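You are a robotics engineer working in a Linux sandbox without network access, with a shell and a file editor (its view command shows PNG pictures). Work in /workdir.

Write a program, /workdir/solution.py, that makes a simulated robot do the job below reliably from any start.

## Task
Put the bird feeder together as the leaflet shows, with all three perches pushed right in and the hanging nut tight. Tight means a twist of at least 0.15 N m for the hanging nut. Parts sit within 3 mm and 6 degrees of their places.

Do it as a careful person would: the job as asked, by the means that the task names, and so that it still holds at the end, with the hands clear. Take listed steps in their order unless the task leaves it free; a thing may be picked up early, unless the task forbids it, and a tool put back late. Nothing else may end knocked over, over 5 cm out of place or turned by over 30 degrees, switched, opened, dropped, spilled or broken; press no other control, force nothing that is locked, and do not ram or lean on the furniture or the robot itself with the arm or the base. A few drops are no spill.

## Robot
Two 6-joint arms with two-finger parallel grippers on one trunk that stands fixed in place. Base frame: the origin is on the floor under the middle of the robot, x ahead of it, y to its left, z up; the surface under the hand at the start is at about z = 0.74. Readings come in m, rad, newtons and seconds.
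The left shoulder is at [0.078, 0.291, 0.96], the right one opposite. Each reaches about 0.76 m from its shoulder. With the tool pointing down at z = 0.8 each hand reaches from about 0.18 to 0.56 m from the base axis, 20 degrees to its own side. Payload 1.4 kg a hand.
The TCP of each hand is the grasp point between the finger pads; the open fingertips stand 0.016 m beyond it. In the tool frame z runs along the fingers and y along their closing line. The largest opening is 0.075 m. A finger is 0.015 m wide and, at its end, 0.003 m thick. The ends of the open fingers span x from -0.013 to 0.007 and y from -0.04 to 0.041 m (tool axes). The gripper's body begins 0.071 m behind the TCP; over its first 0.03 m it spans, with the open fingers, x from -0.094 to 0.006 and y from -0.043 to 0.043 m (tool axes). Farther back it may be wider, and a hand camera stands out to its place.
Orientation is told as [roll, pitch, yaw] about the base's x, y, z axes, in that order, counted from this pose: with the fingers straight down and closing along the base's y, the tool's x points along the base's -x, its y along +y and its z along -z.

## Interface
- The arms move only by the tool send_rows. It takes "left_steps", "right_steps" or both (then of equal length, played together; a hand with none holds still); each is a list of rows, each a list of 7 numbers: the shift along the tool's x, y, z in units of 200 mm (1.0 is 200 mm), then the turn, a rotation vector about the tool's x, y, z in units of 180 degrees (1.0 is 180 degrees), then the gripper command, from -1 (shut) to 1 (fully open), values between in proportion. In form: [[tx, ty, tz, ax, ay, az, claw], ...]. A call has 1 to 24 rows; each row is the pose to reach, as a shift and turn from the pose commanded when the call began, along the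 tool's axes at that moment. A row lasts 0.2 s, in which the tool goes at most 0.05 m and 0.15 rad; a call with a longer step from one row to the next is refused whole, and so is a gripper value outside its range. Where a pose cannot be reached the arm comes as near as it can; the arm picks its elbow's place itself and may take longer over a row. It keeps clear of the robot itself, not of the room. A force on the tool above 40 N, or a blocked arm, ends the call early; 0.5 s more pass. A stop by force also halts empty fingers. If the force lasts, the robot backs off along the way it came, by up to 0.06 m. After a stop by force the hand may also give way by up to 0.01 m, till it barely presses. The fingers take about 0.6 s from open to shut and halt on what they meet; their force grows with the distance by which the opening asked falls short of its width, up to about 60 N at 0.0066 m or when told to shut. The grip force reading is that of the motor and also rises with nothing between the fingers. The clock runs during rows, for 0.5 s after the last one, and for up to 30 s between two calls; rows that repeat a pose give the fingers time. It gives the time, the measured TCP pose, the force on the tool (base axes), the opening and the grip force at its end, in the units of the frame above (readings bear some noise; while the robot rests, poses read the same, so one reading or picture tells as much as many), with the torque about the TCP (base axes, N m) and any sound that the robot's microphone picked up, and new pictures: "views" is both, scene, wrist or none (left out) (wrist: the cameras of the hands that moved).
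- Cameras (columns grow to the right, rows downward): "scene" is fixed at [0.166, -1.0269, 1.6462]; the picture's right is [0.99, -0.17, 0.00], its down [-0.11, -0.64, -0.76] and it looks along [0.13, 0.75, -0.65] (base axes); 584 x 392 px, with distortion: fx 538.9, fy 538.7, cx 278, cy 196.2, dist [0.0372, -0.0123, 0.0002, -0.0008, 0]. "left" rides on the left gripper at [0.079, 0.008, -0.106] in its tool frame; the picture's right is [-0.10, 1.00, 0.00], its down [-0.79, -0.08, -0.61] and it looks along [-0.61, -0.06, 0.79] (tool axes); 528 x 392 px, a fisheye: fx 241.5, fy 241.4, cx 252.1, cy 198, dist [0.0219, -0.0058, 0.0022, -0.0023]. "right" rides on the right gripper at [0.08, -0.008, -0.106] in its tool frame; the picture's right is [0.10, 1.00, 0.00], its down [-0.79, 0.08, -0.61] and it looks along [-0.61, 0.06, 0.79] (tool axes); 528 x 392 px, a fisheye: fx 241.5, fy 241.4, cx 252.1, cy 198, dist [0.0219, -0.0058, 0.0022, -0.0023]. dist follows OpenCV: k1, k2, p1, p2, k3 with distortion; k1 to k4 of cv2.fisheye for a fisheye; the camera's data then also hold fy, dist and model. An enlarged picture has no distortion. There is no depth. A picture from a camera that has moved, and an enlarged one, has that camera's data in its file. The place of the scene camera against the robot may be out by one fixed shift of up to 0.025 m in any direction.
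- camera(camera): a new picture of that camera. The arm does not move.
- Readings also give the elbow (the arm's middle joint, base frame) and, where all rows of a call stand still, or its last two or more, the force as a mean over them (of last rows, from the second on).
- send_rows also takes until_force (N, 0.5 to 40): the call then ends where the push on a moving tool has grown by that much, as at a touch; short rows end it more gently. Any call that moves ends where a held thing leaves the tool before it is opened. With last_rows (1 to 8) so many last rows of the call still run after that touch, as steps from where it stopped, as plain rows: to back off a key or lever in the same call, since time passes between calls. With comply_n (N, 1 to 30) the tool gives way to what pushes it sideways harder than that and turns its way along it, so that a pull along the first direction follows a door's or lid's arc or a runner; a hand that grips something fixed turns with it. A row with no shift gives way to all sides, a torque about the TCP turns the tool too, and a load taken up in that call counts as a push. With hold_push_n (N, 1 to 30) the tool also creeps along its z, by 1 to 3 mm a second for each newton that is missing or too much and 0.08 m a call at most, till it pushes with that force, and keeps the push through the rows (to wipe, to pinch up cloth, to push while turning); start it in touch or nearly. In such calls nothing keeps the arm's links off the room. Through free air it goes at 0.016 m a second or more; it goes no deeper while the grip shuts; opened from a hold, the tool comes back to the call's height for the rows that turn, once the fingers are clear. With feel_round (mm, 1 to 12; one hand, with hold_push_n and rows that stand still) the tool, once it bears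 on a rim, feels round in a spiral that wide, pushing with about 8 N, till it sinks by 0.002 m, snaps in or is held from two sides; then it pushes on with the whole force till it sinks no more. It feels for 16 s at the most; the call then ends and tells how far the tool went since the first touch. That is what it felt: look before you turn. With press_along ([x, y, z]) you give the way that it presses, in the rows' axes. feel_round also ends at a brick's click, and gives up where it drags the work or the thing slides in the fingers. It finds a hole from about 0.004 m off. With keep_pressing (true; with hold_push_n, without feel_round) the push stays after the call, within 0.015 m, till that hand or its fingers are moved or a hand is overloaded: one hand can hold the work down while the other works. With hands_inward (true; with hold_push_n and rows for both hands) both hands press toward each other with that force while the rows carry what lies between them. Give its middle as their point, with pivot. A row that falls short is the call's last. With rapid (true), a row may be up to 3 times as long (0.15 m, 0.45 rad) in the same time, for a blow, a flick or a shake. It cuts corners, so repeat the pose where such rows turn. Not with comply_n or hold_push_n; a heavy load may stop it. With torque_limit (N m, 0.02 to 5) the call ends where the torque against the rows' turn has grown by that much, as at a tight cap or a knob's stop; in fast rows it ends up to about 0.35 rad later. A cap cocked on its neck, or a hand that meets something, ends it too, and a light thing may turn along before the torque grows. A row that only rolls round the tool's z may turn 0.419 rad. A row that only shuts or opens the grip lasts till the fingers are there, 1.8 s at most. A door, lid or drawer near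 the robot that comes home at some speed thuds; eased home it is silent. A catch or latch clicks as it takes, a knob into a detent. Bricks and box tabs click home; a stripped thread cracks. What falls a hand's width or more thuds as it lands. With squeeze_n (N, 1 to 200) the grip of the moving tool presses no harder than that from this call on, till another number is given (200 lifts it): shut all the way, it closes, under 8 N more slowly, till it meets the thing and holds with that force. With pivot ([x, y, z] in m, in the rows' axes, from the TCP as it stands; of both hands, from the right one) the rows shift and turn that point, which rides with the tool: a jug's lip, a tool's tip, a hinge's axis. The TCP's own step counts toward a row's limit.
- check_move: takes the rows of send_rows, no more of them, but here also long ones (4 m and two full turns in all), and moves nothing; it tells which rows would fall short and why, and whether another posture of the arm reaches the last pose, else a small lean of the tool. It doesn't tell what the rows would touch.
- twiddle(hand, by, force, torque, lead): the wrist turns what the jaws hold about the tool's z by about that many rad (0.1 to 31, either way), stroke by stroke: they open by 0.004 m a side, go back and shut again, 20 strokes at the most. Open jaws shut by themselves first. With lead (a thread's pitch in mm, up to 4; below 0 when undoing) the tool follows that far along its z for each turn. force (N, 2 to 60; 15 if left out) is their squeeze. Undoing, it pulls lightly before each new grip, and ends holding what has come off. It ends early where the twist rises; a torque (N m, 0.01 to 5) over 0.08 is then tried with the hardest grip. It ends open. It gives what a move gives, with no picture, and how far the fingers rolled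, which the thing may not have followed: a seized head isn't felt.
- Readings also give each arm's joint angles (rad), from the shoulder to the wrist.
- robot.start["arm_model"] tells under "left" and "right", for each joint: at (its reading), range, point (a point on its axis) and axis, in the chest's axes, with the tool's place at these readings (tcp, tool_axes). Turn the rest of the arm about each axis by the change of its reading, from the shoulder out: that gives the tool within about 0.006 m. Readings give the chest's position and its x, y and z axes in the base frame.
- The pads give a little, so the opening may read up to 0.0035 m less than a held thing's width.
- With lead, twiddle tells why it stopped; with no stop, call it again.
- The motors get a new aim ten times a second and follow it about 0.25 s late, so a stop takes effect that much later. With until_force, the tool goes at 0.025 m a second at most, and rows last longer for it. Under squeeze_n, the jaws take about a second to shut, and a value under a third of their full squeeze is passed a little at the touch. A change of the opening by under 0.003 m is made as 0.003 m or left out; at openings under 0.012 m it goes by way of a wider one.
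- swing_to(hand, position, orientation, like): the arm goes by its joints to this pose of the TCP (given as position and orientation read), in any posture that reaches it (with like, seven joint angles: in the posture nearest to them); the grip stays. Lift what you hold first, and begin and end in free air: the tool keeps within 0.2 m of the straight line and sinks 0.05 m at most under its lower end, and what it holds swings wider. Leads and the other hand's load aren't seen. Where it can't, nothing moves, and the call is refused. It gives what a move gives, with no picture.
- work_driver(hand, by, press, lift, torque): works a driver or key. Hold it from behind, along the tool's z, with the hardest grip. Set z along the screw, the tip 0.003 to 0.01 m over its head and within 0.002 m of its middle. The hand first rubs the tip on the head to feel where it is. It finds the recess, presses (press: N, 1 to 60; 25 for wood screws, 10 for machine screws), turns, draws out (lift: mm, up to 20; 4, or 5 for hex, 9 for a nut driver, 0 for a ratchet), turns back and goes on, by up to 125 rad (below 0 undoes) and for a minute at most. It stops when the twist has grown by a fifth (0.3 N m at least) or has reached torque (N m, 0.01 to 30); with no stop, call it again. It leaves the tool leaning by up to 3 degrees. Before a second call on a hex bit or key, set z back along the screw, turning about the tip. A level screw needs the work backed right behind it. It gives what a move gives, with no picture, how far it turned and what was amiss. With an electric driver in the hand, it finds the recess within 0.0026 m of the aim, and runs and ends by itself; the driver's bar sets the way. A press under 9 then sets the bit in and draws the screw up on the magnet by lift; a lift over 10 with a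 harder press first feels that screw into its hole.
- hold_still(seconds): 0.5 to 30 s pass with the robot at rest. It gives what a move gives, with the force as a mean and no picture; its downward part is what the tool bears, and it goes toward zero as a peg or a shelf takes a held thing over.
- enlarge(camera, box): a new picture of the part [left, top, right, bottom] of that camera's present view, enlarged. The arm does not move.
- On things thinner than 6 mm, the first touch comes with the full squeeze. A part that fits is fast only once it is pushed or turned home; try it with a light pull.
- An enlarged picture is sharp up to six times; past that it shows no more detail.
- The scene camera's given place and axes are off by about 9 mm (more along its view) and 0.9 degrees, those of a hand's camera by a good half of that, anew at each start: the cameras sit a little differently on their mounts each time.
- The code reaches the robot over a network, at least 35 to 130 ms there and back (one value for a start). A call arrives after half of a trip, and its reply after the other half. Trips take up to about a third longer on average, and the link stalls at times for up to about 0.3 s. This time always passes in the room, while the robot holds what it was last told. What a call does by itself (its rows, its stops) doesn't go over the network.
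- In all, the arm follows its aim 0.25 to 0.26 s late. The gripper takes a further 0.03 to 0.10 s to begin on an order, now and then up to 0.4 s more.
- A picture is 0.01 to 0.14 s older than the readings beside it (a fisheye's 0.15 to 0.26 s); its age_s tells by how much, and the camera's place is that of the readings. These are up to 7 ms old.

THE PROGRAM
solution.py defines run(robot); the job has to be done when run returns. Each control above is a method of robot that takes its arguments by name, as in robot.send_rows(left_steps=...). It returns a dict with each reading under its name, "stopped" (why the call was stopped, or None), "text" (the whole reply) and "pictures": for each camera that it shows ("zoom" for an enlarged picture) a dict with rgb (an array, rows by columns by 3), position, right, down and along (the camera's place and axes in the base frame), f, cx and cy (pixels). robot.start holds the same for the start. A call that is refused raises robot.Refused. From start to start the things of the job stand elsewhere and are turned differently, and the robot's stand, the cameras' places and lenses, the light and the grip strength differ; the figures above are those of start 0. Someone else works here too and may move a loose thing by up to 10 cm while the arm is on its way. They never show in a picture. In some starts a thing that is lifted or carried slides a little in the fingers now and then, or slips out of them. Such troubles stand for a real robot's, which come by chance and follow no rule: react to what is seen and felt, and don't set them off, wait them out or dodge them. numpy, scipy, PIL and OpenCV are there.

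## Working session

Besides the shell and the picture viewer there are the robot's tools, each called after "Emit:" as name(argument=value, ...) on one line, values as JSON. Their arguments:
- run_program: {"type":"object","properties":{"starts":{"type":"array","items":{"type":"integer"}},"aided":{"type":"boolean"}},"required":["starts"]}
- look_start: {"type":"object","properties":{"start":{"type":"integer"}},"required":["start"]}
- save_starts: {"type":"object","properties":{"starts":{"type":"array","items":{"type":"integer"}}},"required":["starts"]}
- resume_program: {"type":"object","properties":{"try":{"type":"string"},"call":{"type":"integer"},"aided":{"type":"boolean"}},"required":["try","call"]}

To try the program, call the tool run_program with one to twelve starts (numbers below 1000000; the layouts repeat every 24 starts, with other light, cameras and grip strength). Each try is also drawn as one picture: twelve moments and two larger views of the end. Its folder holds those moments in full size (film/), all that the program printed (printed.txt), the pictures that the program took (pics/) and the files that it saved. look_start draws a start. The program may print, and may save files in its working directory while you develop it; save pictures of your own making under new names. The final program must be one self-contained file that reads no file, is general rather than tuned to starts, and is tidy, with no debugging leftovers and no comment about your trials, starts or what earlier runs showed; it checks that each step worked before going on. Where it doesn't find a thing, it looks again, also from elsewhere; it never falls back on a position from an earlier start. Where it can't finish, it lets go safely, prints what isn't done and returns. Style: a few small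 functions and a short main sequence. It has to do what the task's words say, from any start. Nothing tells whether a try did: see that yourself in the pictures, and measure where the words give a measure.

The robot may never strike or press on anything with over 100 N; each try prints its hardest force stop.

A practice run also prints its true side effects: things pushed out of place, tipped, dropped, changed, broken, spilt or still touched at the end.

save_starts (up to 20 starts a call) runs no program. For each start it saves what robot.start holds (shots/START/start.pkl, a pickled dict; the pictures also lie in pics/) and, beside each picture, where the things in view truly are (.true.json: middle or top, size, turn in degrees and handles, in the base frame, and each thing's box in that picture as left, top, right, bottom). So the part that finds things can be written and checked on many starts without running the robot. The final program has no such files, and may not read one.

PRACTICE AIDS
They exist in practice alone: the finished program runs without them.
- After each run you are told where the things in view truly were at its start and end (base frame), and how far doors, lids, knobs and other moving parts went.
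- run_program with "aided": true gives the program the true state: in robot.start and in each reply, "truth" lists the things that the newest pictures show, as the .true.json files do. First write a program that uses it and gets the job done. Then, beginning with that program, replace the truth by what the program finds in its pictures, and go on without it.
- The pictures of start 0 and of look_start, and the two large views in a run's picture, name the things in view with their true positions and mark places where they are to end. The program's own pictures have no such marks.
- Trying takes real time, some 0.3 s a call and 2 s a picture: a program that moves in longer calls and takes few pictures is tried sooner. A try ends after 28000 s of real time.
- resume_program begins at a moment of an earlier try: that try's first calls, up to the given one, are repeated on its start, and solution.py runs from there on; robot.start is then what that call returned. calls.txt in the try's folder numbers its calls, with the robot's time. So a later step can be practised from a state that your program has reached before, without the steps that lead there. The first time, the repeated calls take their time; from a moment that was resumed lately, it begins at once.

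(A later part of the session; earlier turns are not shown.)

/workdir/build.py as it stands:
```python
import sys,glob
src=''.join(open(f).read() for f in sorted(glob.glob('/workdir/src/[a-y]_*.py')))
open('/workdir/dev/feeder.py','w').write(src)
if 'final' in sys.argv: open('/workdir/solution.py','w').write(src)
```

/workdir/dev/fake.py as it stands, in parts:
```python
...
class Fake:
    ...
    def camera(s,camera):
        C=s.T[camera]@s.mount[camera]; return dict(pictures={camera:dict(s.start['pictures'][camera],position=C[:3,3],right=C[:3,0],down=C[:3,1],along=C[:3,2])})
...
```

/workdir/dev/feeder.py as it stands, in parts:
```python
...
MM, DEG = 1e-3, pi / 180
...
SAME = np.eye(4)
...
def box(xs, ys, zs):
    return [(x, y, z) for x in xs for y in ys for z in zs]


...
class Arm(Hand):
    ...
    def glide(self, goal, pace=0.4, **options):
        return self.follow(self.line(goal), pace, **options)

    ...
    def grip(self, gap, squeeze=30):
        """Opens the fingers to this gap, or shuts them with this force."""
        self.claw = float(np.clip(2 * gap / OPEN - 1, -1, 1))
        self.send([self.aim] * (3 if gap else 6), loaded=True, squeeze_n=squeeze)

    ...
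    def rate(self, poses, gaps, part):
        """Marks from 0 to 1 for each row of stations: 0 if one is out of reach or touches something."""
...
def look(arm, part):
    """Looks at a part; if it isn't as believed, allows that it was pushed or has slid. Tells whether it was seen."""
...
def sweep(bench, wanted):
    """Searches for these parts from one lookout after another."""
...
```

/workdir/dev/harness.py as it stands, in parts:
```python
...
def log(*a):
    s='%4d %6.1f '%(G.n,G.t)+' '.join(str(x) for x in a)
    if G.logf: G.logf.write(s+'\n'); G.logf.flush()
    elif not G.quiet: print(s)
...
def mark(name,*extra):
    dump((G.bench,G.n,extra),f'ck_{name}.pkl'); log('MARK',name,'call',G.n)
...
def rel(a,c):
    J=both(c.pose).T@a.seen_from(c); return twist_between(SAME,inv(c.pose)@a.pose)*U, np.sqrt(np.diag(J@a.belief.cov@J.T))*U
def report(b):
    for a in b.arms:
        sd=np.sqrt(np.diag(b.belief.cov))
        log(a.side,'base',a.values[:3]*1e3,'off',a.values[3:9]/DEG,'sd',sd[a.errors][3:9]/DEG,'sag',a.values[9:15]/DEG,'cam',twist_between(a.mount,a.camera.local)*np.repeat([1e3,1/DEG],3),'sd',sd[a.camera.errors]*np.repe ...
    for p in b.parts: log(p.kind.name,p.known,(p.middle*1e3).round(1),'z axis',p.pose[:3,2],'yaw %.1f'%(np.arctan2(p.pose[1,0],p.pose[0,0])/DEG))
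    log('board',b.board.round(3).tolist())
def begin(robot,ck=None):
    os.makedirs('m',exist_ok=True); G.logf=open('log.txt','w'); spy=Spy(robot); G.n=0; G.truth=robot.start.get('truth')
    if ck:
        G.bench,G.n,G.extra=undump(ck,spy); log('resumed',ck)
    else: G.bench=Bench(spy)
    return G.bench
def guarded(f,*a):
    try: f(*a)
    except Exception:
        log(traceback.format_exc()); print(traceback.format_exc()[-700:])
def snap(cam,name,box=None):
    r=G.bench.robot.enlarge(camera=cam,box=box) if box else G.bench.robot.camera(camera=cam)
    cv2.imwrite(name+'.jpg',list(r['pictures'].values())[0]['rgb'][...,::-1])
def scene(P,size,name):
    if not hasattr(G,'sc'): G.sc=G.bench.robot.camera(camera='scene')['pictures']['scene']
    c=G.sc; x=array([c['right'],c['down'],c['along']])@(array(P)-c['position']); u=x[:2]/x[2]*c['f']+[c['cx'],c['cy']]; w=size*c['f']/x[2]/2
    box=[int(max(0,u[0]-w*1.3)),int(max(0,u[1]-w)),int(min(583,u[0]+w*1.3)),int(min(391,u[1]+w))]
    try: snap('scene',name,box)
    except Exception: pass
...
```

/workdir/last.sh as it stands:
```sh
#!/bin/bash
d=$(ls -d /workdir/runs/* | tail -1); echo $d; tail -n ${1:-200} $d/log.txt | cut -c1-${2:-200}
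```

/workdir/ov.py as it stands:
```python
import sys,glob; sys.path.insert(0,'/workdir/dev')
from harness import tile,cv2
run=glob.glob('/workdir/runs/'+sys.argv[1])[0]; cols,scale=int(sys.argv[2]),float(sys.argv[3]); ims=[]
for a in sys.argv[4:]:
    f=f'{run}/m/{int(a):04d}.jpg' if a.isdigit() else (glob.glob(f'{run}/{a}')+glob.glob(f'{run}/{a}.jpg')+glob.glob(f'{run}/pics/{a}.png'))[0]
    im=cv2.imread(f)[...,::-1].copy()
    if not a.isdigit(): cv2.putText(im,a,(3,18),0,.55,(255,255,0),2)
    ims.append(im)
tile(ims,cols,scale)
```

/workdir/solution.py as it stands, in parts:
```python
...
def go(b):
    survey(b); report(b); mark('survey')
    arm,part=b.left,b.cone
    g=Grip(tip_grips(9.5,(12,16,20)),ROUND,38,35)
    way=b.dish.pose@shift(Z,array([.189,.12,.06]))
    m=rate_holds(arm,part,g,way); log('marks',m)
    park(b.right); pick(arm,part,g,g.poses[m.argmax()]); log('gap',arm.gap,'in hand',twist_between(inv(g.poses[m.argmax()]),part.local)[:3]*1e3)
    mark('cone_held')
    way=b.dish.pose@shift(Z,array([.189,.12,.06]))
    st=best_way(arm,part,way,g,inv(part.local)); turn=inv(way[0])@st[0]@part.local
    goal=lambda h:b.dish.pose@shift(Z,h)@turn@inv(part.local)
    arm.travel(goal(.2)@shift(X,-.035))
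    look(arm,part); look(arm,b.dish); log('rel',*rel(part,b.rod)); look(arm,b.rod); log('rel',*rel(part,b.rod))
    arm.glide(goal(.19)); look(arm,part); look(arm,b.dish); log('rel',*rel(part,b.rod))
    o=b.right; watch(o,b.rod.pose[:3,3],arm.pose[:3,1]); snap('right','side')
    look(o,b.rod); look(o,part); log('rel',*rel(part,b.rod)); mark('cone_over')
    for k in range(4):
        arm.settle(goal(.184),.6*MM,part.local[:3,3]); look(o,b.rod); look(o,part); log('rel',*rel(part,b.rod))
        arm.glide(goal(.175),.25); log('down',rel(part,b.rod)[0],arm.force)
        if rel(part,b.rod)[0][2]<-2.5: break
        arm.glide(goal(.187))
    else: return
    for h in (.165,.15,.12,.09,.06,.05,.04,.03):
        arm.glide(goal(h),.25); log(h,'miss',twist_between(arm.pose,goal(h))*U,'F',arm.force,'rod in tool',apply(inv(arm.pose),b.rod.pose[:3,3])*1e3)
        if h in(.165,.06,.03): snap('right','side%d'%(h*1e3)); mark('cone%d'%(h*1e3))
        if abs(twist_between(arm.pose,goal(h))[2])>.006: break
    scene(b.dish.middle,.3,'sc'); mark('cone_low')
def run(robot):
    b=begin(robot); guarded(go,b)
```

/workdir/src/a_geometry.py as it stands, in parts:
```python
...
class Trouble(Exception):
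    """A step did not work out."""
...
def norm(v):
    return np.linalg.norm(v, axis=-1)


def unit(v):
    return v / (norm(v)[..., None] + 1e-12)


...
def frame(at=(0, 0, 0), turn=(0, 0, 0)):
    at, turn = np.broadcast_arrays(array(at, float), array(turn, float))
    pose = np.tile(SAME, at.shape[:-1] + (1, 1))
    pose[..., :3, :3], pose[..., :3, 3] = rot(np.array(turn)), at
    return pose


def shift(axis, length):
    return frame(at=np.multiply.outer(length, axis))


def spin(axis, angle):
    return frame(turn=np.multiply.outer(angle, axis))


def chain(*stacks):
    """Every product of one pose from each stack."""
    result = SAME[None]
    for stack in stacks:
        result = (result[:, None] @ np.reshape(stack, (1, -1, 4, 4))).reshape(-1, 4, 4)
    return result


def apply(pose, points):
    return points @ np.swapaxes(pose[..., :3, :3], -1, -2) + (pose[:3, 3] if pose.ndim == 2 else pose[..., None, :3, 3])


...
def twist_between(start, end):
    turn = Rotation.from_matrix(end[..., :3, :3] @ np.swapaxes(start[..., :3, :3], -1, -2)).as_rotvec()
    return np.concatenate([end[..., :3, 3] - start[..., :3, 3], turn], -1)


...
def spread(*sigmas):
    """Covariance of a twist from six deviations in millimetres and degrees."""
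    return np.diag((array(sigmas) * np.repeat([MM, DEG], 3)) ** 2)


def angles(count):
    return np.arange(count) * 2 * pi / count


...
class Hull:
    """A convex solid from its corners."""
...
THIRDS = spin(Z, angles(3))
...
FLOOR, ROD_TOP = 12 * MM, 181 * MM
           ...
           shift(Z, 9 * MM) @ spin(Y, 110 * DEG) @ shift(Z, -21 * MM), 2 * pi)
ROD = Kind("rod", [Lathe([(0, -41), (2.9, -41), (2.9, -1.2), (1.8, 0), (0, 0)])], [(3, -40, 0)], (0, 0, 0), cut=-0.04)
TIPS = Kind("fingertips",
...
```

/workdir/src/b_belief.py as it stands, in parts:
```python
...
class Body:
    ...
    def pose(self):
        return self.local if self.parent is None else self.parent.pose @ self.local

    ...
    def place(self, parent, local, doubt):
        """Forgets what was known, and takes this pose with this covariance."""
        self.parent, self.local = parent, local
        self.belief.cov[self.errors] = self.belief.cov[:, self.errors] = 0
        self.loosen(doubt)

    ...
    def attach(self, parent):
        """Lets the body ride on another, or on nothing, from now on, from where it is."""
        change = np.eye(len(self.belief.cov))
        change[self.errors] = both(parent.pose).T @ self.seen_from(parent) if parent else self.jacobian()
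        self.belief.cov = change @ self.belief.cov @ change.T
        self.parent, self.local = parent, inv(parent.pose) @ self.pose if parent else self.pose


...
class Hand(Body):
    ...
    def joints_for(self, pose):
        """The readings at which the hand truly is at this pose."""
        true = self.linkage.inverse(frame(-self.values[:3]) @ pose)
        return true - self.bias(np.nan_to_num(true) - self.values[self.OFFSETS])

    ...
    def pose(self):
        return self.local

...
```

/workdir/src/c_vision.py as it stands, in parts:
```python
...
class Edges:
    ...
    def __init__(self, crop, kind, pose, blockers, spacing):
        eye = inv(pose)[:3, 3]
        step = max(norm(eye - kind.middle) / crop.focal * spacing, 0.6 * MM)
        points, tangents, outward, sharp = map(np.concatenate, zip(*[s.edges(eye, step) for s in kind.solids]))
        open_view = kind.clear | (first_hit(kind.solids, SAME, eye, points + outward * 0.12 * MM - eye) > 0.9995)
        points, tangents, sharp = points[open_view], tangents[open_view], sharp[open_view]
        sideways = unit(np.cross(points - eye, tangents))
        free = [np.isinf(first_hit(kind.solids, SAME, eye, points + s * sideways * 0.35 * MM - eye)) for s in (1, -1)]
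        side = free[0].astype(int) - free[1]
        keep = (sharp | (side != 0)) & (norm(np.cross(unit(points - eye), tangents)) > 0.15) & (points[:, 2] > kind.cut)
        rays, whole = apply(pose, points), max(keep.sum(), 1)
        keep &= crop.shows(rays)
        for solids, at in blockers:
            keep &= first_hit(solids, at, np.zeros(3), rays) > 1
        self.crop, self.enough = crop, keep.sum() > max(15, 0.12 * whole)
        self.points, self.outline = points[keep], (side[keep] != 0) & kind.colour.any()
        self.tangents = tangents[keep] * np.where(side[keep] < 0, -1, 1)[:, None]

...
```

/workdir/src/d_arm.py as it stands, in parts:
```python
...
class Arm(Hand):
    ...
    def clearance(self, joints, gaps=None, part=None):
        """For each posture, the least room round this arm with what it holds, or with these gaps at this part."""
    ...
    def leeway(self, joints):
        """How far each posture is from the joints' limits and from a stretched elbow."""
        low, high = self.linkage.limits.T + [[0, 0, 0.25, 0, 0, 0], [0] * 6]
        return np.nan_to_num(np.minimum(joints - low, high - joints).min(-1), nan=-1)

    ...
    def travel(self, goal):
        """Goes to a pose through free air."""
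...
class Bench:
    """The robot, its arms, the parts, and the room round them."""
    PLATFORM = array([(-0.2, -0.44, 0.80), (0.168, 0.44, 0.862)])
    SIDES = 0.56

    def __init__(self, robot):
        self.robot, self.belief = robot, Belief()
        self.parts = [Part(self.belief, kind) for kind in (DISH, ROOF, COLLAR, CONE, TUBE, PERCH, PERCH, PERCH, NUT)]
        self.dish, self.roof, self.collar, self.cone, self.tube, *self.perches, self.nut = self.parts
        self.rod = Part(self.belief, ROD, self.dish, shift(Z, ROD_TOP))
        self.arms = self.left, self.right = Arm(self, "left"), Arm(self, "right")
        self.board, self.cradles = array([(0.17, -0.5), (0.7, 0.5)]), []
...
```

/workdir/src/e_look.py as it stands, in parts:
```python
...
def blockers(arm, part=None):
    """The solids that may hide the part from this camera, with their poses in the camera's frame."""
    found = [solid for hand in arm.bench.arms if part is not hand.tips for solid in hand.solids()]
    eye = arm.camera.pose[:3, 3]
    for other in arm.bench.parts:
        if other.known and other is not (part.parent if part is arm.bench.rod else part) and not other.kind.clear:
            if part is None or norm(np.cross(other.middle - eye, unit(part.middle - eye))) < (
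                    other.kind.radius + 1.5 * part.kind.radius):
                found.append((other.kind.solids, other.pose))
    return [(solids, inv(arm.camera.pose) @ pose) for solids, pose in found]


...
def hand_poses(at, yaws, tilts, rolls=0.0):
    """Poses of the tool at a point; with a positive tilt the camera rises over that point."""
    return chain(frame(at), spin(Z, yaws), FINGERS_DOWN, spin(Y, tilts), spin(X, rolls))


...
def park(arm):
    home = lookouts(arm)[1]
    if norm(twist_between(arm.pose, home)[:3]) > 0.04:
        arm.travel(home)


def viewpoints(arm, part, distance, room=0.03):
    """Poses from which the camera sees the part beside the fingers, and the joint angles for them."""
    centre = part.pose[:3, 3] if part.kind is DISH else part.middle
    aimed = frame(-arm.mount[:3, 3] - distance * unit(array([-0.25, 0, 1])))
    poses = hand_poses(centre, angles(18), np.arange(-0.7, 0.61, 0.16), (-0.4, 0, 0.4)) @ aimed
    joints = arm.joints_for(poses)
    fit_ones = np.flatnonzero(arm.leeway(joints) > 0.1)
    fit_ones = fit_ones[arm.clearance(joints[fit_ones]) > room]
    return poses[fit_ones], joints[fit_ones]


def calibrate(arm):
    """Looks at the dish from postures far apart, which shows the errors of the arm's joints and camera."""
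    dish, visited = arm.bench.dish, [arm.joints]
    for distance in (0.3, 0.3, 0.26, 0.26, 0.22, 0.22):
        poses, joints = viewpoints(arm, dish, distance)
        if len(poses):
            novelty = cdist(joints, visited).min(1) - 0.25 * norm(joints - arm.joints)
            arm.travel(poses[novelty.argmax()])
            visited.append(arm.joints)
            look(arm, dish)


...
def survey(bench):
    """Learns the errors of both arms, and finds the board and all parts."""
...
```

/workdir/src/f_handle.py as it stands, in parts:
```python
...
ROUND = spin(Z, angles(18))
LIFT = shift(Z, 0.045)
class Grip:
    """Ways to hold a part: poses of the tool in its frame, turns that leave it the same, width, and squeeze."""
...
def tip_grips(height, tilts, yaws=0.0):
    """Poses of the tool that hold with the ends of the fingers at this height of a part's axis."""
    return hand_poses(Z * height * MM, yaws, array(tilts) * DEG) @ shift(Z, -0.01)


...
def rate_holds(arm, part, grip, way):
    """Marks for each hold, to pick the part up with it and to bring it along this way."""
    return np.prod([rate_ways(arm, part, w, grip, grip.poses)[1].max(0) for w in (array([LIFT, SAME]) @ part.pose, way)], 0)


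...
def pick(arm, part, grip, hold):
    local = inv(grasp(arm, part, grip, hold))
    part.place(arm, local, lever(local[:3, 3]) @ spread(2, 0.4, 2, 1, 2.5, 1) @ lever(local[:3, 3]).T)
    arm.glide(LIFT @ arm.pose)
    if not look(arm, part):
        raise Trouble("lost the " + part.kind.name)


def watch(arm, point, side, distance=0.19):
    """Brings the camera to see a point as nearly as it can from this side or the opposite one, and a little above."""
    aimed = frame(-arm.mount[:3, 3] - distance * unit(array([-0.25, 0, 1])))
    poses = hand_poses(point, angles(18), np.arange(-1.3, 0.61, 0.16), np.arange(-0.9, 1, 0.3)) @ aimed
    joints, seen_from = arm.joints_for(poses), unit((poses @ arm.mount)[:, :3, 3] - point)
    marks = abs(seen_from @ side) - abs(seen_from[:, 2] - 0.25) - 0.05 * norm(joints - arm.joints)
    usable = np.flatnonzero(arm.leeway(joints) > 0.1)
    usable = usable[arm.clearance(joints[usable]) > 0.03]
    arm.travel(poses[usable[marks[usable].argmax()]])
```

```bash
cd /workdir; ./last.sh 100 230
```

```text
/workdir/runs/019_start9
   2    2.8 see L fingertips ok agree 0.92 chi 2.9 size 149 [-3.1 -0.2  7.3  0.1 -0.1 -0. ] 0.3s
   5   10.6 see R fingertips ok agree 0.94 chi 3.1 size 149 [ 6.1  0.8 -1.6 -0.4 -0.2  0.1] 0.2s
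   9   18.1 see L dish ok agree 0.87 chi 1.3 size 115 [-5.3  9.1  6.1 -0.7  2.4  4.6] 1.0s
  11   24.6 see L dish ok agree 0.91 chi 3.1 size 200 [-7.2  5.7 -2.9 -0.4  1.1 -0.5] 0.6s
  13   29.5 see L dish NO agree 0.50 chi 2.1 size 198 [ 1.  -0.6  0.5  0.   0.4  0.2] 0.5s
  14   29.5 see L dish NO agree 0.49 chi 1.1 size 178 [ 2.8 -0.5 -0.3  0.4  0.5  1.8] 0.6s
  17   39.0 see L dish ok agree 0.97 chi 2.3 size 199 [ 0.8 -1.6  0.5 -0.3  0.4  0.1] 0.5s
  19   43.7 see L dish ok agree 0.89 chi 2.3 size 199 [-0.5 -1.6  0.7 -0.4 -0.  -0. ] 0.3s
  25   55.9 see R dish NO agree 0.44 chi 5.0 size 126 [-20.7  -4.3  -6.8  -0.1   2.9  -0.2] 0.4s
  26   55.9 see R dish NO agree 0.39 chi 9.0 size 126 [ -7.6  -9.5 -13.5  -0.2   3.2 -13.1] 0.5s
  28   61.9 see R dish ok agree 0.74 chi 4.0 size 154 [-14.    4.   13.8   2.2  -0.9   0.6] 0.5s
  31   72.3 see R dish ok agree 0.95 chi 3.8 size 199 [-0.4  0.  -5.2 -0.5  0.2  0.2] 0.3s
  33   78.0 see R dish ok agree 0.73 chi 25.5 size 200 [ 2.1  0.1  8.6  0.7  0.2 -0.2] 0.5s
  40   88.2 see L roof ok agree 0.97 chi 12.0 size 115 [  9.3 -29.7  -5.8   0.3   0.4  -0. ] 0.2s
  41   88.2 see L cone NO agree 0.36 chi 0.3 size 33 [-2.8  2.6 -0.  -0.   0.   0. ] 0.1s
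  42   88.2 see L tube ok agree 0.90 chi 7.6 size 80 [-21.2  13.4  -1.4  -0.1  -0.    0. ] 0.2s
  43   88.2 see L perch ok agree 0.89 chi 0.3 size 45 [-3.9  1.6 -0.7  0.  -0.5  0.8] 0.4s
  44   88.2 see L perch ok agree 0.94 chi 0.3 size 49 [ 3.5  1.7 -0.6  0.  -0.5  0.9] 0.5s
  45   88.2 see L perch ok agree 0.96 chi 7.8 size 30 [23.3 -3.   1.8 -0.  -0.1  0.3] 0.3s
  46   88.2 see L nut ok agree 0.81 chi 7.3 size 34 [-12.3  10.8  -1.1  -1.5  -2.5   0.5] 0.9s
  49   97.1 see L collar ok agree 0.88 chi 7.7 size 137 [-12.8   1.9  -2.9   0.3   0.2   4.5] 0.9s
  50   97.1 see L cone ok agree 0.96 chi 1.0 size 66 [-5.4 -2.1 -0.8  0.1  0.1  0. ] 0.2s
  50   97.1 left base [-5.33 -1.99 -2.98] off [ 0.52  0.24 -0.21 -1.38  0.22 -3.51] sd [0.51 0.42 0.46 0.5  0.14 0.38] sag [ 0.    0.11 -2.54  2.92  3.76  0.  ] cam [-3.26  1.11  7.43  0.32  0.19  0.23] sd [0.36 0.6  0.64 0.1  0.1
  50   97.1 right base [ 5.31  2.   -3.34] off [ 0.06 -0.42 -0.16  1.5   2.28  0.76] sd [0.5  0.5  0.47 0.46 0.17 0.43] sag [ 0.    1.31 -0.4   3.43  3.87  0.  ] cam [ 6.52 -0.53 -1.42 -0.   -0.15  0.15] sd [0.53 0.69 0.6  0.17 0.
  50   97.1 dish True [298.1  40.8 839.5] z axis [0. 0. 1.] yaw 40.5
  50   97.1 roof True [ 462.4 -167.9  765.5] z axis [ 0. -0.  1.] yaw 0.0
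  50   97.1 collar True [265.  308.4 778.5] z axis [ 0. -0.  1.] yaw 114.5
  50   97.1 cone True [244.5 200.6 762.5] z axis [ 0. -0.  1.] yaw 0.0
  50   97.1 tube True [375.8 196.2 791.5] z axis [-0.  0.  1.] yaw 0.0
  50   97.1 perch True [ 309.9 -274.4  762.3] z axis [-1.   -0.01 -0.01] yaw 1.0
  50   97.1 perch True [ 310.  -214.2  762.4] z axis [-1.   -0.01 -0.01] yaw 1.2
  50   97.1 perch True [ 310.1 -151.2  764.7] z axis [-1. -0. -0.] yaw 0.2
  50   97.1 nut True [ 421.9 -312.8  756.3] z axis [-0.87  0.31 -0.39] yaw -21.3
  50   97.1 board [[0.21, -0.4], [0.55, 0.44]]
  50   97.1 MARK survey call 50
  50   97.1 marks [0.54 0.5  0.16]
  53  104.6 see L cone ok agree 0.85 chi 15.7 size 191 [-3.5 -2.2 -2.8  0.6  0.7 -0. ] 0.3s
  56  107.7 see L cone ok agree 0.91 chi 3.7 size 200 [ 0.3 -0.5 -1.1  0.4  0.3  0. ] 0.2s
  60  114.0 see L cone ok agree 0.91 chi 0.4 size 189 [-0.   0.1  1.2  0.7  0.3  0. ] 0.3s
  60  114.0 gap 0.0363 in hand [ 0.25 -0.01 -1.  ]
  60  114.0 MARK cone_held call 60
  63  121.6 see L cone ok agree 0.83 chi 0.5 size 200 [ 0.1  0.1  0.4 -0.   0.2 -0. ] 0.2s
  64  121.6 see L dish ok agree 0.97 chi 3.6 size 200 [-0.3 -1.5  1.9 -0.2  0.  -0.1] 0.3s
  64  121.6 rel [ -32.21   11.49   12.18   -0.17   -0.55 -139.63] [0.3  0.27 0.66 0.28 0.29 1.04]
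  65  121.6 see L rod NO agree 0.49 chi 0.1 size 166 [ 0.1  0.   0.1 -0.   0.1  0. ] 0.1s
  65  121.6 rel [ -32.21   11.51   12.08   -0.17   -0.55 -139.63] [0.3  0.27 0.66 0.28 0.29 1.04]
  67  124.5 see L cone ok agree 0.91 chi 0.2 size 200 [ 0.   0.   0.2 -0.   0.2 -0. ] 0.2s
  68  124.5 see L dish ok agree 0.97 chi 3.2 size 200 [ 1.   0.9  1.4  0.1 -0.1  0. ] 0.3s
  68  124.5 rel [  -1.73    0.7     8.34   -0.32   -0.1  -139.91] [0.32 0.25 0.6  0.23 0.24 1.04]
  68  124.5 Traceback (most recent call last):
  File "/workdir/dev/harness.py", line 82, in guarded
    try: f(*a)
         ~^^^^
  File "solution.py", line 17, in go
    o=b.right; watch(o,b.rod.pose[:3,3],arm.pose[:3,1]); snap('right','side')
               ~~~~~^^^^^^^^^^^^^^^^^^^^^^^^^^^^^^^^^^^
  File "/workdir/dev/feeder.py", line 1164, in watch
    arm.travel(poses[usable[marks[usable].argmax()]])
                            ~~~~~~~~~~~~~~~~~~~~^^
ValueError: attempt to get argmax of an empty sequence
```

```bash
cd /workdir; ls runs/019_start9/film; python3 ov.py 019_start9 4 0.75 13 25 33 65 'film/08*' 'film/09*' 'film/10*' 'film/11*'
```

```text
00_0s.png
01_16s.png
02_25s.png
03_36s.png
04_51s.png
05_57s.png
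06_68s.png
07_78s.png
08_90s.png
09_105s.png
10_112s.png
11_125s.png
```

View /workdir/pics/m.png

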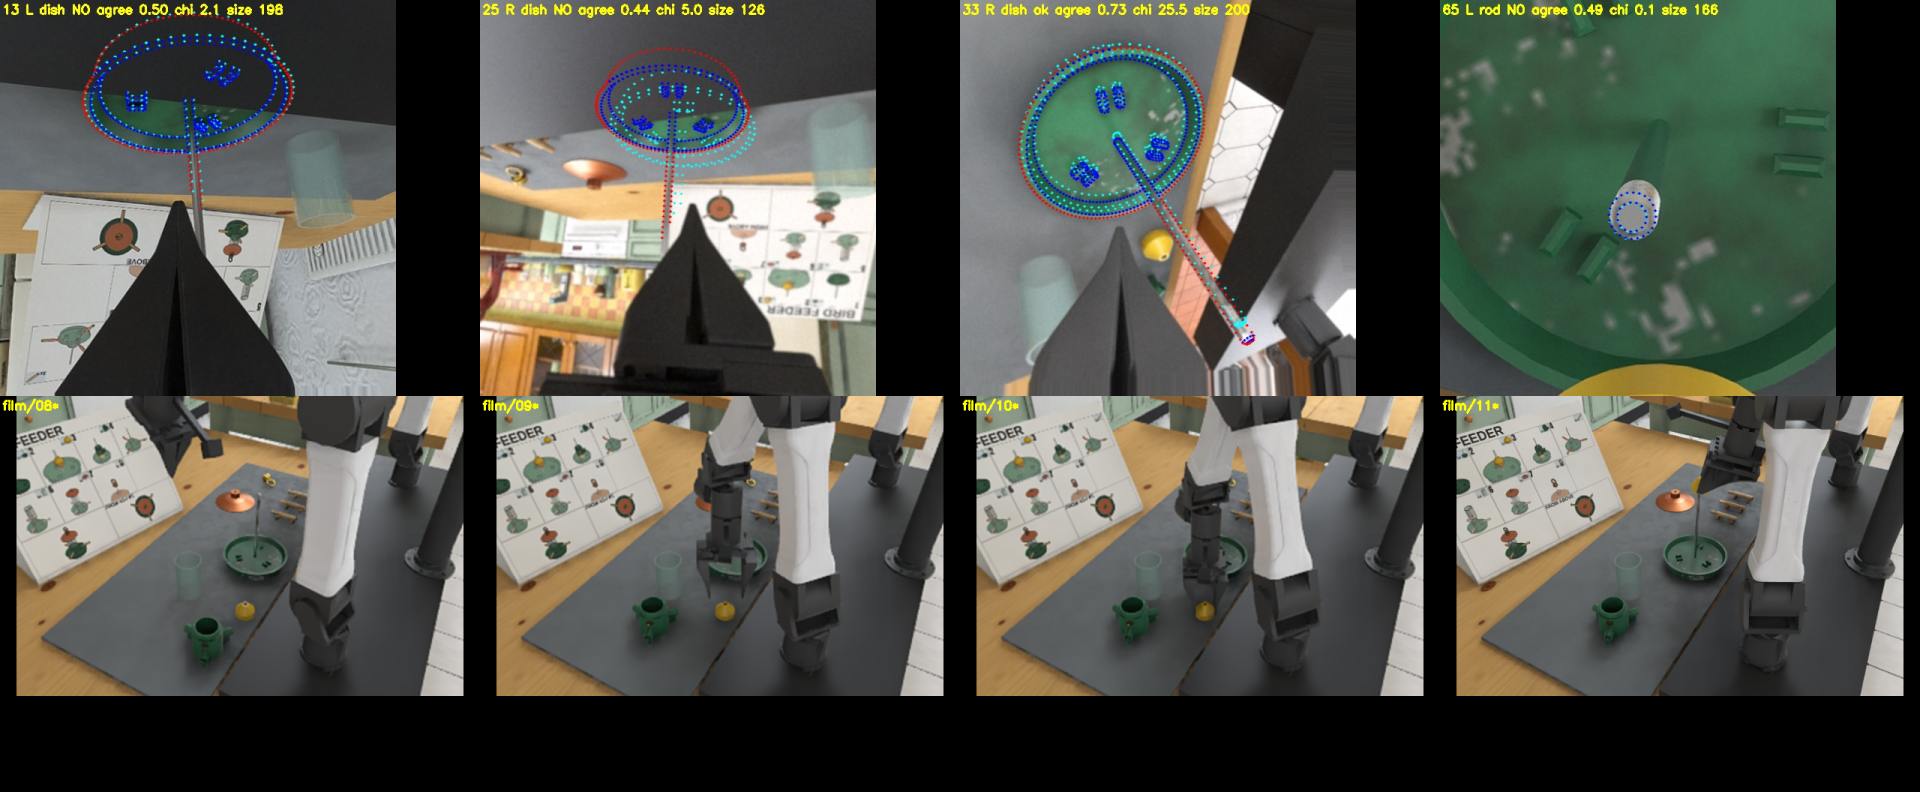

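```bash
cd /workdir; python3 - <<'E'
import sys; sys.path.insert(0,'dev'); from ed import *
sub('src/d_arm.py','''    PLATFORM = array([(-0.2, -0.44, 0.80), (0.168, 0.44, 0.862)])
''','''    PLATFORM = array([(-0.2, -0.44, 0.80), (0.168, 0.44, 0.862)])
''')
sub('src/e_look.py',
'''    eye = arm.camera.pose[:3, 3]
''','''    found.append(([Hull(box(*arm.bench.PLATFORM.T / MM))], SAME))
    eye = arm.camera.pose[:3, 3]
''')
cut('src/e_look.py','def viewpoints(','def calibrate(','''def viewpoints(arm, point, distance):
    """Free poses from which the camera sees a point beside the fingers, their joint angles, and the ways to the camera."""
    aimed = frame(-arm.mount[:3, 3] - distance * unit(array([-0.25, 0, 1])))
    poses = hand_poses(point, angles(18), np.arange(-1.3, 0.61, 0.16), np.arange(-0.9, 1, 0.3)) @ aimed
    joints, eyes = arm.joints_for(poses), (poses @ arm.mount)[:, :3, 3]
    usable = np.flatnonzero((arm.leeway(joints) > 0.1) & (eyes[:, 0] > Bench.PLATFORM[1, 0] - 0.4 * (eyes[:, 2] - 0.9)))
    usable = usable[arm.clearance(joints[usable]) > 0.025]
    return poses[usable], joints[usable], unit(eyes[usable] - point)


''')
sub('src/e_look.py','''        poses, joints = viewpoints(arm, dish, distance)
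        if len(poses):
            novelty = cdist(joints, visited).min(1) - 0.25 * norm(joints - arm.joints)
''','''        poses, joints, sides = viewpoints(arm, dish.pose[:3, 3], distance)
        if len(poses):
            novelty = cdist(joints, visited).min(1) - 0.25 * norm(joints - arm.joints) - 9 * (sides[:, 2] < 0.6)
''',"(0.3, 0.3, 0.26, 0.26, 0.22, 0.22)","(0.33, 0.33, 0.3, 0.3, 0.27, 0.27)")
cut('src/f_handle.py','def watch(',None,'''def watch(arm, point, side, distance=0.22):
    """Brings the camera to see a point as nearly as it can from this side or the opposite one, and a little above."""
    poses, joints, sides = viewpoints(arm, point, distance)
    marks = abs(sides @ side) - abs(sides[:, 2] - 0.25) - 0.05 * norm(joints - arm.joints)
    arm.travel(poses[marks.argmax()])
''')
sub('solution.py',"    survey(b); report(b); mark('survey')\n","",
"""    way=b.dish.pose@shift(Z,array([.189,.12,.06]))
    m=rate_holds(arm,part,g,way); log('marks',m)
    park(b.right); pick(arm,part,g,g.poses[m.argmax()]); log('gap',arm.gap,'in hand',twist_between(inv(g.poses[m.argmax()]),part.local)[:3]*1e3)
    mark('cone_held')
""","","begin(robot)","begin(robot,'/workdir/runs/019_start9/ck_cone_held.pkl')")
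E
python3 build.py
```

```text
(no output)
```

Emit:
resume_program(try="019_start9", call=60)

```text
start 9: the program ran to its end; ended at 144 s after 28 calls; force stops 0; side effects: bf cone is still touched; picture: runs/020_start9/film.png
truly, at the start (base frame, m): feeder dish middle [0.296, 0.043, 0.84], turned 131.0 degrees; seed cone middle [0.241, 0.199, 0.762], turned -175.0 degrees; port collar middle [0.27, 0.307, 0.778], turned 85.0 degrees; perch middle [0.308, -0.151, 0.763], turned -90.0 degrees; perch middle [0.309, -0.211, 0.763], turned -90.0 degrees; perch middle [0.309, -0.271, 0.763], turned -90.0 degrees; seed tube middle [0.372, 0.2, 0.791], turned -163.0 degrees; feeder roof middle [0.461, -0.164, 0.765], turned -109.0 degrees; hanging nut middle [0.42, -0.306, 0.758], turned -112.0 degrees; bird feeder parts board middle [0.376, 0.019, 0.751], turned -90.0 degrees; bird feeder leaflet middle [0.71, 0.114, 0.873], turned -103.0 degrees
truly, at the end (base frame, m): feeder dish middle [0.296, 0.043, 0.84], turned 131.0 degrees; seed cone middle [0.297, 0.043, 0.852], turned 86.0 degrees; port collar middle [0.351, 0.296, 0.778], turned 84.0 degrees; perch middle [0.308, -0.151, 0.763], turned -90.0 degrees; perch middle [0.309, -0.211, 0.763], turned -90.0 degrees; perch middle [0.309, -0.271, 0.763], turned -90.0 degrees; seed tube middle [0.372, 0.2, 0.791], turned -163.0 degrees; feeder roof middle [0.461, -0.164, 0.765], turned -109.0 degrees; hanging nut middle [0.42, -0.306, 0.758], turned -112.0 degrees; bird feeder parts board middle [0.376, 0.019, 0.751], turned -90.0 degrees; bird feeder leaflet middle [0.71, 0.114, 0.873], turned -103.0 degrees
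```

```bash
cd /workdir; ./last.sh 100 230
```

```text
/workdir/runs/020_start9
  60    0.0 resumed /workdir/runs/019_start9/ck_cone_held.pkl
  63  121.4 see L cone ok agree 0.82 chi 0.2 size 200 [0.1 0.1 0.2 0.  0.1 0. ] 0.3s
  64  121.4 see L dish ok agree 0.97 chi 4.1 size 200 [-0.3 -1.3  2.  -0.2  0.  -0.1] 0.4s
  64  121.4 rel [ -31.15   12.81   11.17    0.01   -0.2  -139.62] [0.31 0.28 0.66 0.28 0.29 1.04]
  65  121.4 see L rod NO agree 0.49 chi 0.3 size 167 [ 0.1 -0.1  0.   0.1  0.1 -0. ] 0.1s
  65  121.4 rel [ -31.15   12.82   11.17    0.01   -0.19 -139.62] [0.31 0.28 0.66 0.28 0.29 1.04]
  67  124.4 see L cone ok agree 0.86 chi 0.1 size 200 [ 0.   0.   0.2  0.   0.1 -0. ] 0.3s
  68  124.4 see L dish ok agree 0.97 chi 2.7 size 200 [ 1.   0.8  1.3  0.1 -0.1  0. ] 0.3s
  68  124.4 rel [  -1.99    0.69    8.41   -0.21   -0.02 -140.28] [0.33 0.26 0.61 0.23 0.24 1.04]
  71  129.6 see R rod ok agree 0.75 chi 2.8 size 109 [ 2.4 -0.3  0.2 -0.  -0.2 -0.2] 0.2s
  72  129.6 see R cone NO agree 0.36 chi 2.0 size 141 [-0.1  0.   0.8 -0.2 -0.2 -0. ] 0.2s
  73  129.6 see R cone ok agree 0.83 chi 0.3 size 141 [-1.4  0.2  1.5  1.6 -0.7  0. ] 0.2s
  73  129.6 rel [  -1.85    0.94   10.06    2.01    0.16 -140.28] [2.25 3.26 0.82 0.78 1.47 6.09]
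  73  129.6 MARK cone_over call 73
  77  133.9 see R rod ok agree 0.84 chi 0.4 size 109 [ 0.2  0.1 -0.  -0.   0.3 -0. ] 0.2s
  78  133.9 see R cone ok agree 0.79 chi 1.5 size 140 [ 0.1 -0.2 -0.4  0.6  0.   0.1] 0.2s
  78  133.9 rel [   0.12   -0.34    2.62    0.78    0.25 -139.91] [1.86 2.65 0.72 0.59 0.88 6.08]
  79  136.2 down [   0.15   -0.04   -4.42    0.15   -0.02 -140.17] [ 0.6 -1.4  0.6]
  80  137.9 0.165 miss [-0.92 -0.33 -1.26  0.16 -0.07 -0.19] F [-0.4 -0.3  0.8] rod in tool [-1.05 -0.15  1.8 ]
  81  137.9 MARK cone165 call 81
  82  139.6 0.15 miss [ 0.06  0.83  1.55 -0.09 -0.17 -0.13] F [ 0.8 -0.4  0.8] rod in tool [  3.3   -0.42 -15.52]
  83  141.4 0.12 miss [ 0.65  0.22  2.14 -0.01 -0.18  0.17] F [-0.9 -0.2  1.1] rod in tool [  8.83   1.22 -45.58]
  84  143.2 0.09 miss [ 0.23 -0.12  1.27  0.25 -0.05  0.05] F [-0.5 -0.7  0.3] rod in tool [ 13.33   2.58 -74.34]
  85  144.0   reply send_rows None ['left hand out of reach, approached as far as the arm can: row 1 (row 1: the arm would meet the other arm; short by 0.005 m and 0.0 rad)']
  85  144.0 0.06 miss [  0.31  -0.13 -28.73   0.23  -0.     0.05] F [-0.7 -0.7  0.8] rod in tool [ 13.5    2.61 -74.31]
  86  144.0 MARK cone60 call 86
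  88  144.0 MARK cone_low call 88
```

```bash
cd /workdir; python3 ov.py 020_start9 3 0.8 side 71 72 73 77 78; cp pics/m.png pics/m1.png; cat > solution.py <<'E'
import sys; sys.path.insert(0,'/workdir/dev')
from harness import *
def go(b):
    arm,part=b.left,b.cone
    park(b.right)
    turn=spin(Z,rel(part,b.dish)[0][5]*DEG)
    goal=lambda h:b.dish.pose@shift(Z,h)@turn@inv(part.local)
    for h in (.12,.09,.07,.06,.05,.04,.03,.02,.012):
        arm.glide(goal(h),.25); log(h,'miss',twist_between(arm.pose,goal(h))*U,'F',arm.force,'rod in tool',apply(inv(arm.pose),b.rod.pose[:3,3])*1e3)
        if h in(.06,): mark('cone%d'%(h*1e3))
        if abs(twist_between(arm.pose,goal(h))[2])>.006: break
    scene(b.dish.middle+[0,0,.05],.3,'sc'); snap('right','r'); mark('cone_low')
def run(robot):
    b=begin(robot,'/workdir/runs/020_start9/ck_cone165.pkl'); guarded(go,b)
E
```

```text
(no output)
```

Emit:
resume_program(try="020_start9", call=81)

```text
start 9: the program ran to its end; ended at 153 s after 11 calls; force stops 0; side effects: bf dish is still touched; bf cone is still touched; picture: runs/021_start9/film.png
truly, at the start (base frame, m): feeder dish middle [0.296, 0.043, 0.84], turned 131.0 degrees; seed cone middle [0.241, 0.199, 0.762], turned -175.0 degrees; port collar middle [0.27, 0.307, 0.778], turned 85.0 degrees; perch middle [0.308, -0.151, 0.763], turned -90.0 degrees; perch middle [0.309, -0.211, 0.763], turned -90.0 degrees; perch middle [0.309, -0.271, 0.763], turned -90.0 degrees; seed tube middle [0.372, 0.2, 0.791], turned -163.0 degrees; feeder roof middle [0.461, -0.164, 0.765], turned -109.0 degrees; hanging nut middle [0.42, -0.306, 0.758], turned -112.0 degrees; bird feeder parts board middle [0.376, 0.019, 0.751], turned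 -90.0 degrees; bird feeder leaflet middle [0.71, 0.114, 0.873], turned -103.0 degrees
truly, at the end (base frame, m): feeder dish middle [0.296, 0.043, 0.84], turned 131.0 degrees; seed cone middle [0.297, 0.043, 0.806], turned 86.0 degrees; port collar middle [0.351, 0.296, 0.778], turned 84.0 degrees; perch middle [0.308, -0.151, 0.763], turned -90.0 degrees; perch middle [0.309, -0.211, 0.763], turned -90.0 degrees; perch middle [0.309, -0.271, 0.763], turned -90.0 degrees; seed tube middle [0.372, 0.2, 0.791], turned -163.0 degrees; feeder roof middle [0.461, -0.164, 0.765], turned -109.0 degrees; hanging nut middle [0.42, -0.306, 0.758], turned -112.0 degrees; bird feeder parts board middle [0.376, 0.019, 0.751], turned -90.0 degrees; bird feeder leaflet middle [0.71, 0.114, 0.873], turned -103.0 degrees; sponge middle [0.535, -0.655, 0.896]; coffee bean beaker middle [0.39, -0.75, 0.92], turned 90.0 degrees
```

```bash
cd /workdir; ./last.sh 100 230
```

```text
/workdir/runs/021_start9
  81    0.0 resumed /workdir/runs/020_start9/ck_cone165.pkl
  83  144.8 0.12 miss [ 0.64  0.3   0.71  0.2  -0.09  0.12] F [-0.7 -0.9  1.2] rod in tool [  8.62   1.28 -44.17]
  84  146.7 0.09 miss [ 0.31 -0.12  1.17  0.39 -0.07 -0.08] F [-0.3  0.2  1.1] rod in tool [ 13.31   2.77 -74.23]
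  85  148.3 0.07 miss [ 0.17  0.54  3.    0.24 -0.    0.01] F [-1.1 -0.9  1.3] rod in tool [ 17.31   2.66 -95.72]
  86  149.3 0.06 miss [ 0.53 -0.14  2.75  0.11 -0.13 -0.13] F [ 0.4 -1.4  0.4] rod in tool [  18.94    3.44 -105.3 ]
  86  149.3 MARK cone60 call 86
  87  150.3 0.05 miss [ 0.52 -0.01  1.43  0.12 -0.16  0.39] F [-0.7 -1.   0.8] rod in tool [  20.38    3.56 -113.87]
  88  151.3 0.04 miss [ 0.34  0.3  -3.26  0.03  0.34  0.1 ] F [-2.   1.7  5.1] rod in tool [  22.28    3.55 -118.92]
  89  152.9 0.03 miss [ -0.08   0.1  -12.56   0.03   0.34   0.1 ] F [-4.   1.7 13.9] rod in tool [  21.96    3.62 -119.68]
  92  152.9 MARK cone_low call 92
```

View /workdir/pics/m1.png

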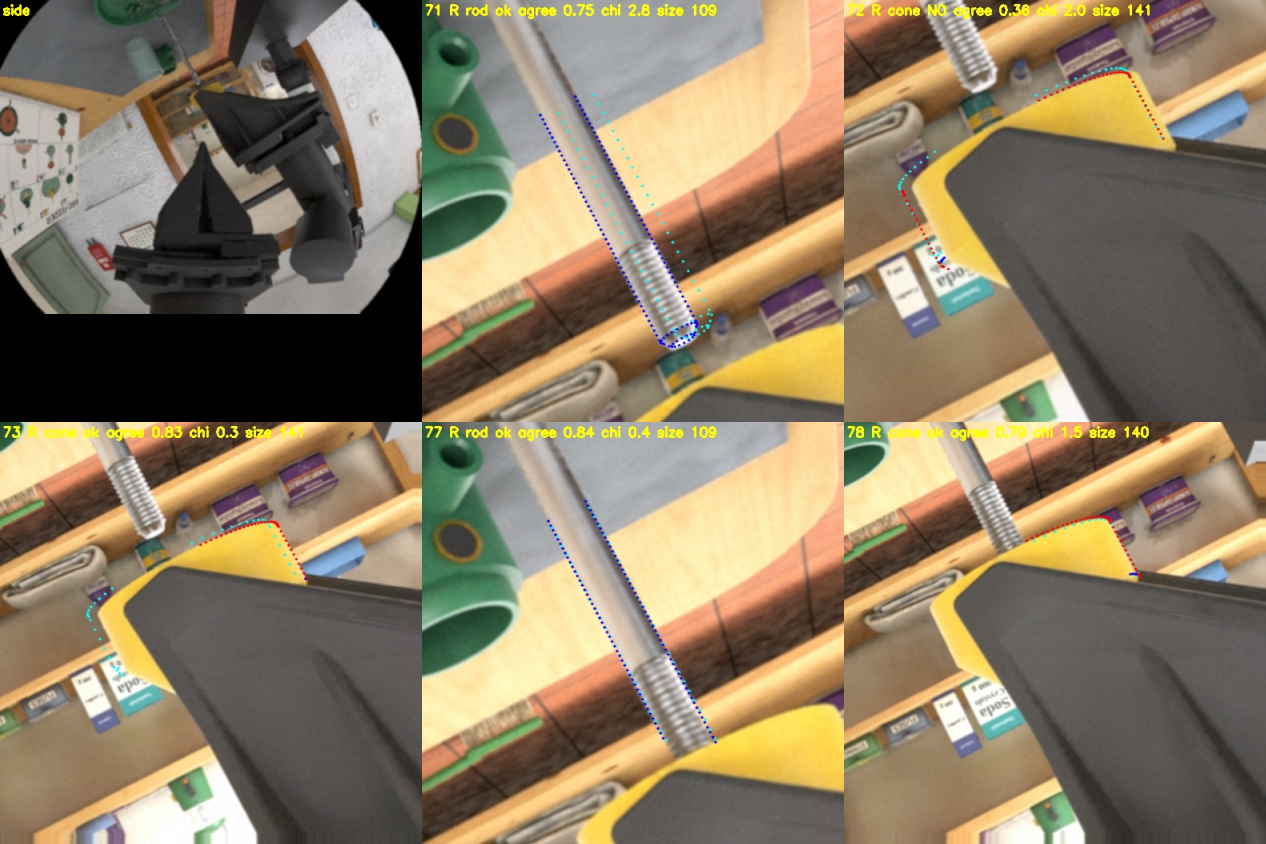

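```bash
cd /workdir; python3 - <<'E'
import sys; sys.path.insert(0,'dev'); from ed import *
sub('src/c_vision.py',"keep = (sharp | (side != 0)) &","keep = (sharp & kind.colour.any() | (side != 0)) &")
sub('src/a_geometry.py',"(2.9, -41), (2.9, -1.2), (1.8, 0), (0, 0)","(2.95, -41), (2.95, -1), (1.9, 0), (0, 0)")
E
cat >> src/f_handle.py <<'E'


class Track:
    """A straight way of a held part along the z of a frame fixed on another part; stations are heights on it."""

    def __init__(self, arm, part, grip, base, frames, stations):
        self.arm, self.part, self.base = arm, part, base
        ways = base.pose @ chain(frames, grip.turns)[:, None] @ shift(Z, array(stations))
        marks = arm.rate(ways @ inv(part.local), [grip.gap, grip.width], part)
        if marks.max() == 0:
            raise Trouble("the %s arm cannot bring the %s there" % (arm.side, part.kind.name))
        self.frame = chain(frames, grip.turns)[marks.argmax()]

    def tool(self, height):
        return self.base.pose @ self.frame @ shift(Z, height) @ inv(self.part.local)

    @property
    def height(self):
        return (inv(self.base.pose @ self.frame) @ self.part.pose)[2, 3]

    def settle(self, height, within):
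        self.arm.settle(self.tool(height), within, self.part.local[:3, 3], self.part.pose[:3, 2])

    def sink(self, stop):
        """Goes down in short steps as long as the part follows; tells whether it got there."""
        for height in np.r_[np.arange(self.height - 0.006, stop, -0.006), stop - 0.002, stop - 0.003]:
            self.arm.glide(self.tool(height), 0.25)
            log('sink', height * 1e3, twist_between(self.arm.pose, self.tool(height))[:3] * 1e3, self.arm.force)
            if self.height < stop + 0.001 or self.height > height + 0.0045:
                break
        return self.height < stop + 0.002


def let_go(arm, part, grip, parent):
    part.attach(parent)
    arm.grip(grip.gap)
    arm.glide(LIFT @ arm.pose)
E
python3 build.py
cat > solution.py <<'E'
import sys; sys.path.insert(0,'/workdir/dev')
from harness import *
def go(b):
    arm,part=b.left,b.cone
    g=Grip(tip_grips(9.5,(12,16,20)),ROUND,38,35)
    let_go(arm,part,g,b.dish); part.place(b.dish,shift(Z,FLOOR),spread(1,1,3,1,1,1)); look(arm,part); look(arm,b.dish); log(*rel(part,b.dish)); mark('cone_done')
    part=b.collar; part.known=False; sweep(b,[part])
    g=Grip(tip_grips(46,(12,16,20),angles(18)[:6]),THIRDS,56,40)
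    m=rate_holds(arm,part,g,b.dish.pose@shift(Z,array([.189,.1,.012]))); log('marks',m)
    pick(arm,part,g,g.poses[m.argmax()]); log('gap',arm.gap); mark('collar_held')
    t=Track(arm,part,g,b.dish,SAME,[.189,.1,.012])
    arm.travel(t.tool(.195)); look(arm,part); look(arm,b.dish); look(arm,b.rod)
    arm.glide(t.tool(.05)); look(arm,part); look(arm,b.dish); log(*rel(part,b.dish)); mark('collar_over')
    t.settle(.029,.8*MM); log(*rel(part,b.dish)); log('sunk',t.sink(FLOOR)); look(arm,part); look(arm,b.dish); log(*rel(part,b.dish)); mark('collar_in')
    let_go(arm,part,g,b.dish); look(arm,part); look(arm,b.dish); log(*rel(part,b.dish)); park(arm); mark('collar_done')
    arm=b.right; watch(arm,b.perches[0].middle,Y,.17); look(arm,b.perches[0]); arm.travel(hand_poses(b.perches[0].middle+[0,0,.05],0,0)[0]); look(arm,b.perches[0])
def run(robot):
    b=begin(robot,'/workdir/runs/021_start9/ck_cone60.pkl'); guarded(go,b)
E
```

```text
(no output)
```

Emit:
resume_program(try="021_start9", call=86)

```text
start 9: the program ran to its end; ended at 236 s after 52 calls; force stops 0; side effects: none; picture: runs/022_start9/film.png
truly, at the start (base frame, m): feeder dish middle [0.296, 0.043, 0.84], turned 131.0 degrees; seed cone middle [0.241, 0.199, 0.762], turned -175.0 degrees; port collar middle [0.27, 0.307, 0.778], turned 85.0 degrees; perch middle [0.308, -0.151, 0.763], turned -90.0 degrees; perch middle [0.309, -0.211, 0.763], turned -90.0 degrees; perch middle [0.309, -0.271, 0.763], turned -90.0 degrees; seed tube middle [0.372, 0.2, 0.791], turned -163.0 degrees; feeder roof middle [0.461, -0.164, 0.765], turned -109.0 degrees; hanging nut middle [0.42, -0.306, 0.758], turned -112.0 degrees; bird feeder parts board middle [0.376, 0.019,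 0.751], turned -90.0 degrees; bird feeder leaflet middle [0.71, 0.114, 0.873], turned -103.0 degrees
truly, at the end (base frame, m): feeder dish middle [0.296, 0.043, 0.84], turned 131.0 degrees; seed cone middle [0.297, 0.043, 0.776], turned 73.0 degrees; port collar middle [0.289, 0.046, 0.792], turned -109.0 degrees; perch middle [0.308, -0.151, 0.763], turned -90.0 degrees; perch middle [0.309, -0.211, 0.763], turned -90.0 degrees; perch middle [0.309, -0.271, 0.763], turned -90.0 degrees; seed tube middle [0.372, 0.2, 0.791], turned -163.0 degrees; feeder roof middle [0.461, -0.164, 0.765], turned -109.0 degrees; hanging nut middle [0.42, -0.306, 0.758], turned -112.0 degrees; bird feeder parts board middle [0.376, 0.019, 0.751], turned -90.0 degrees
```

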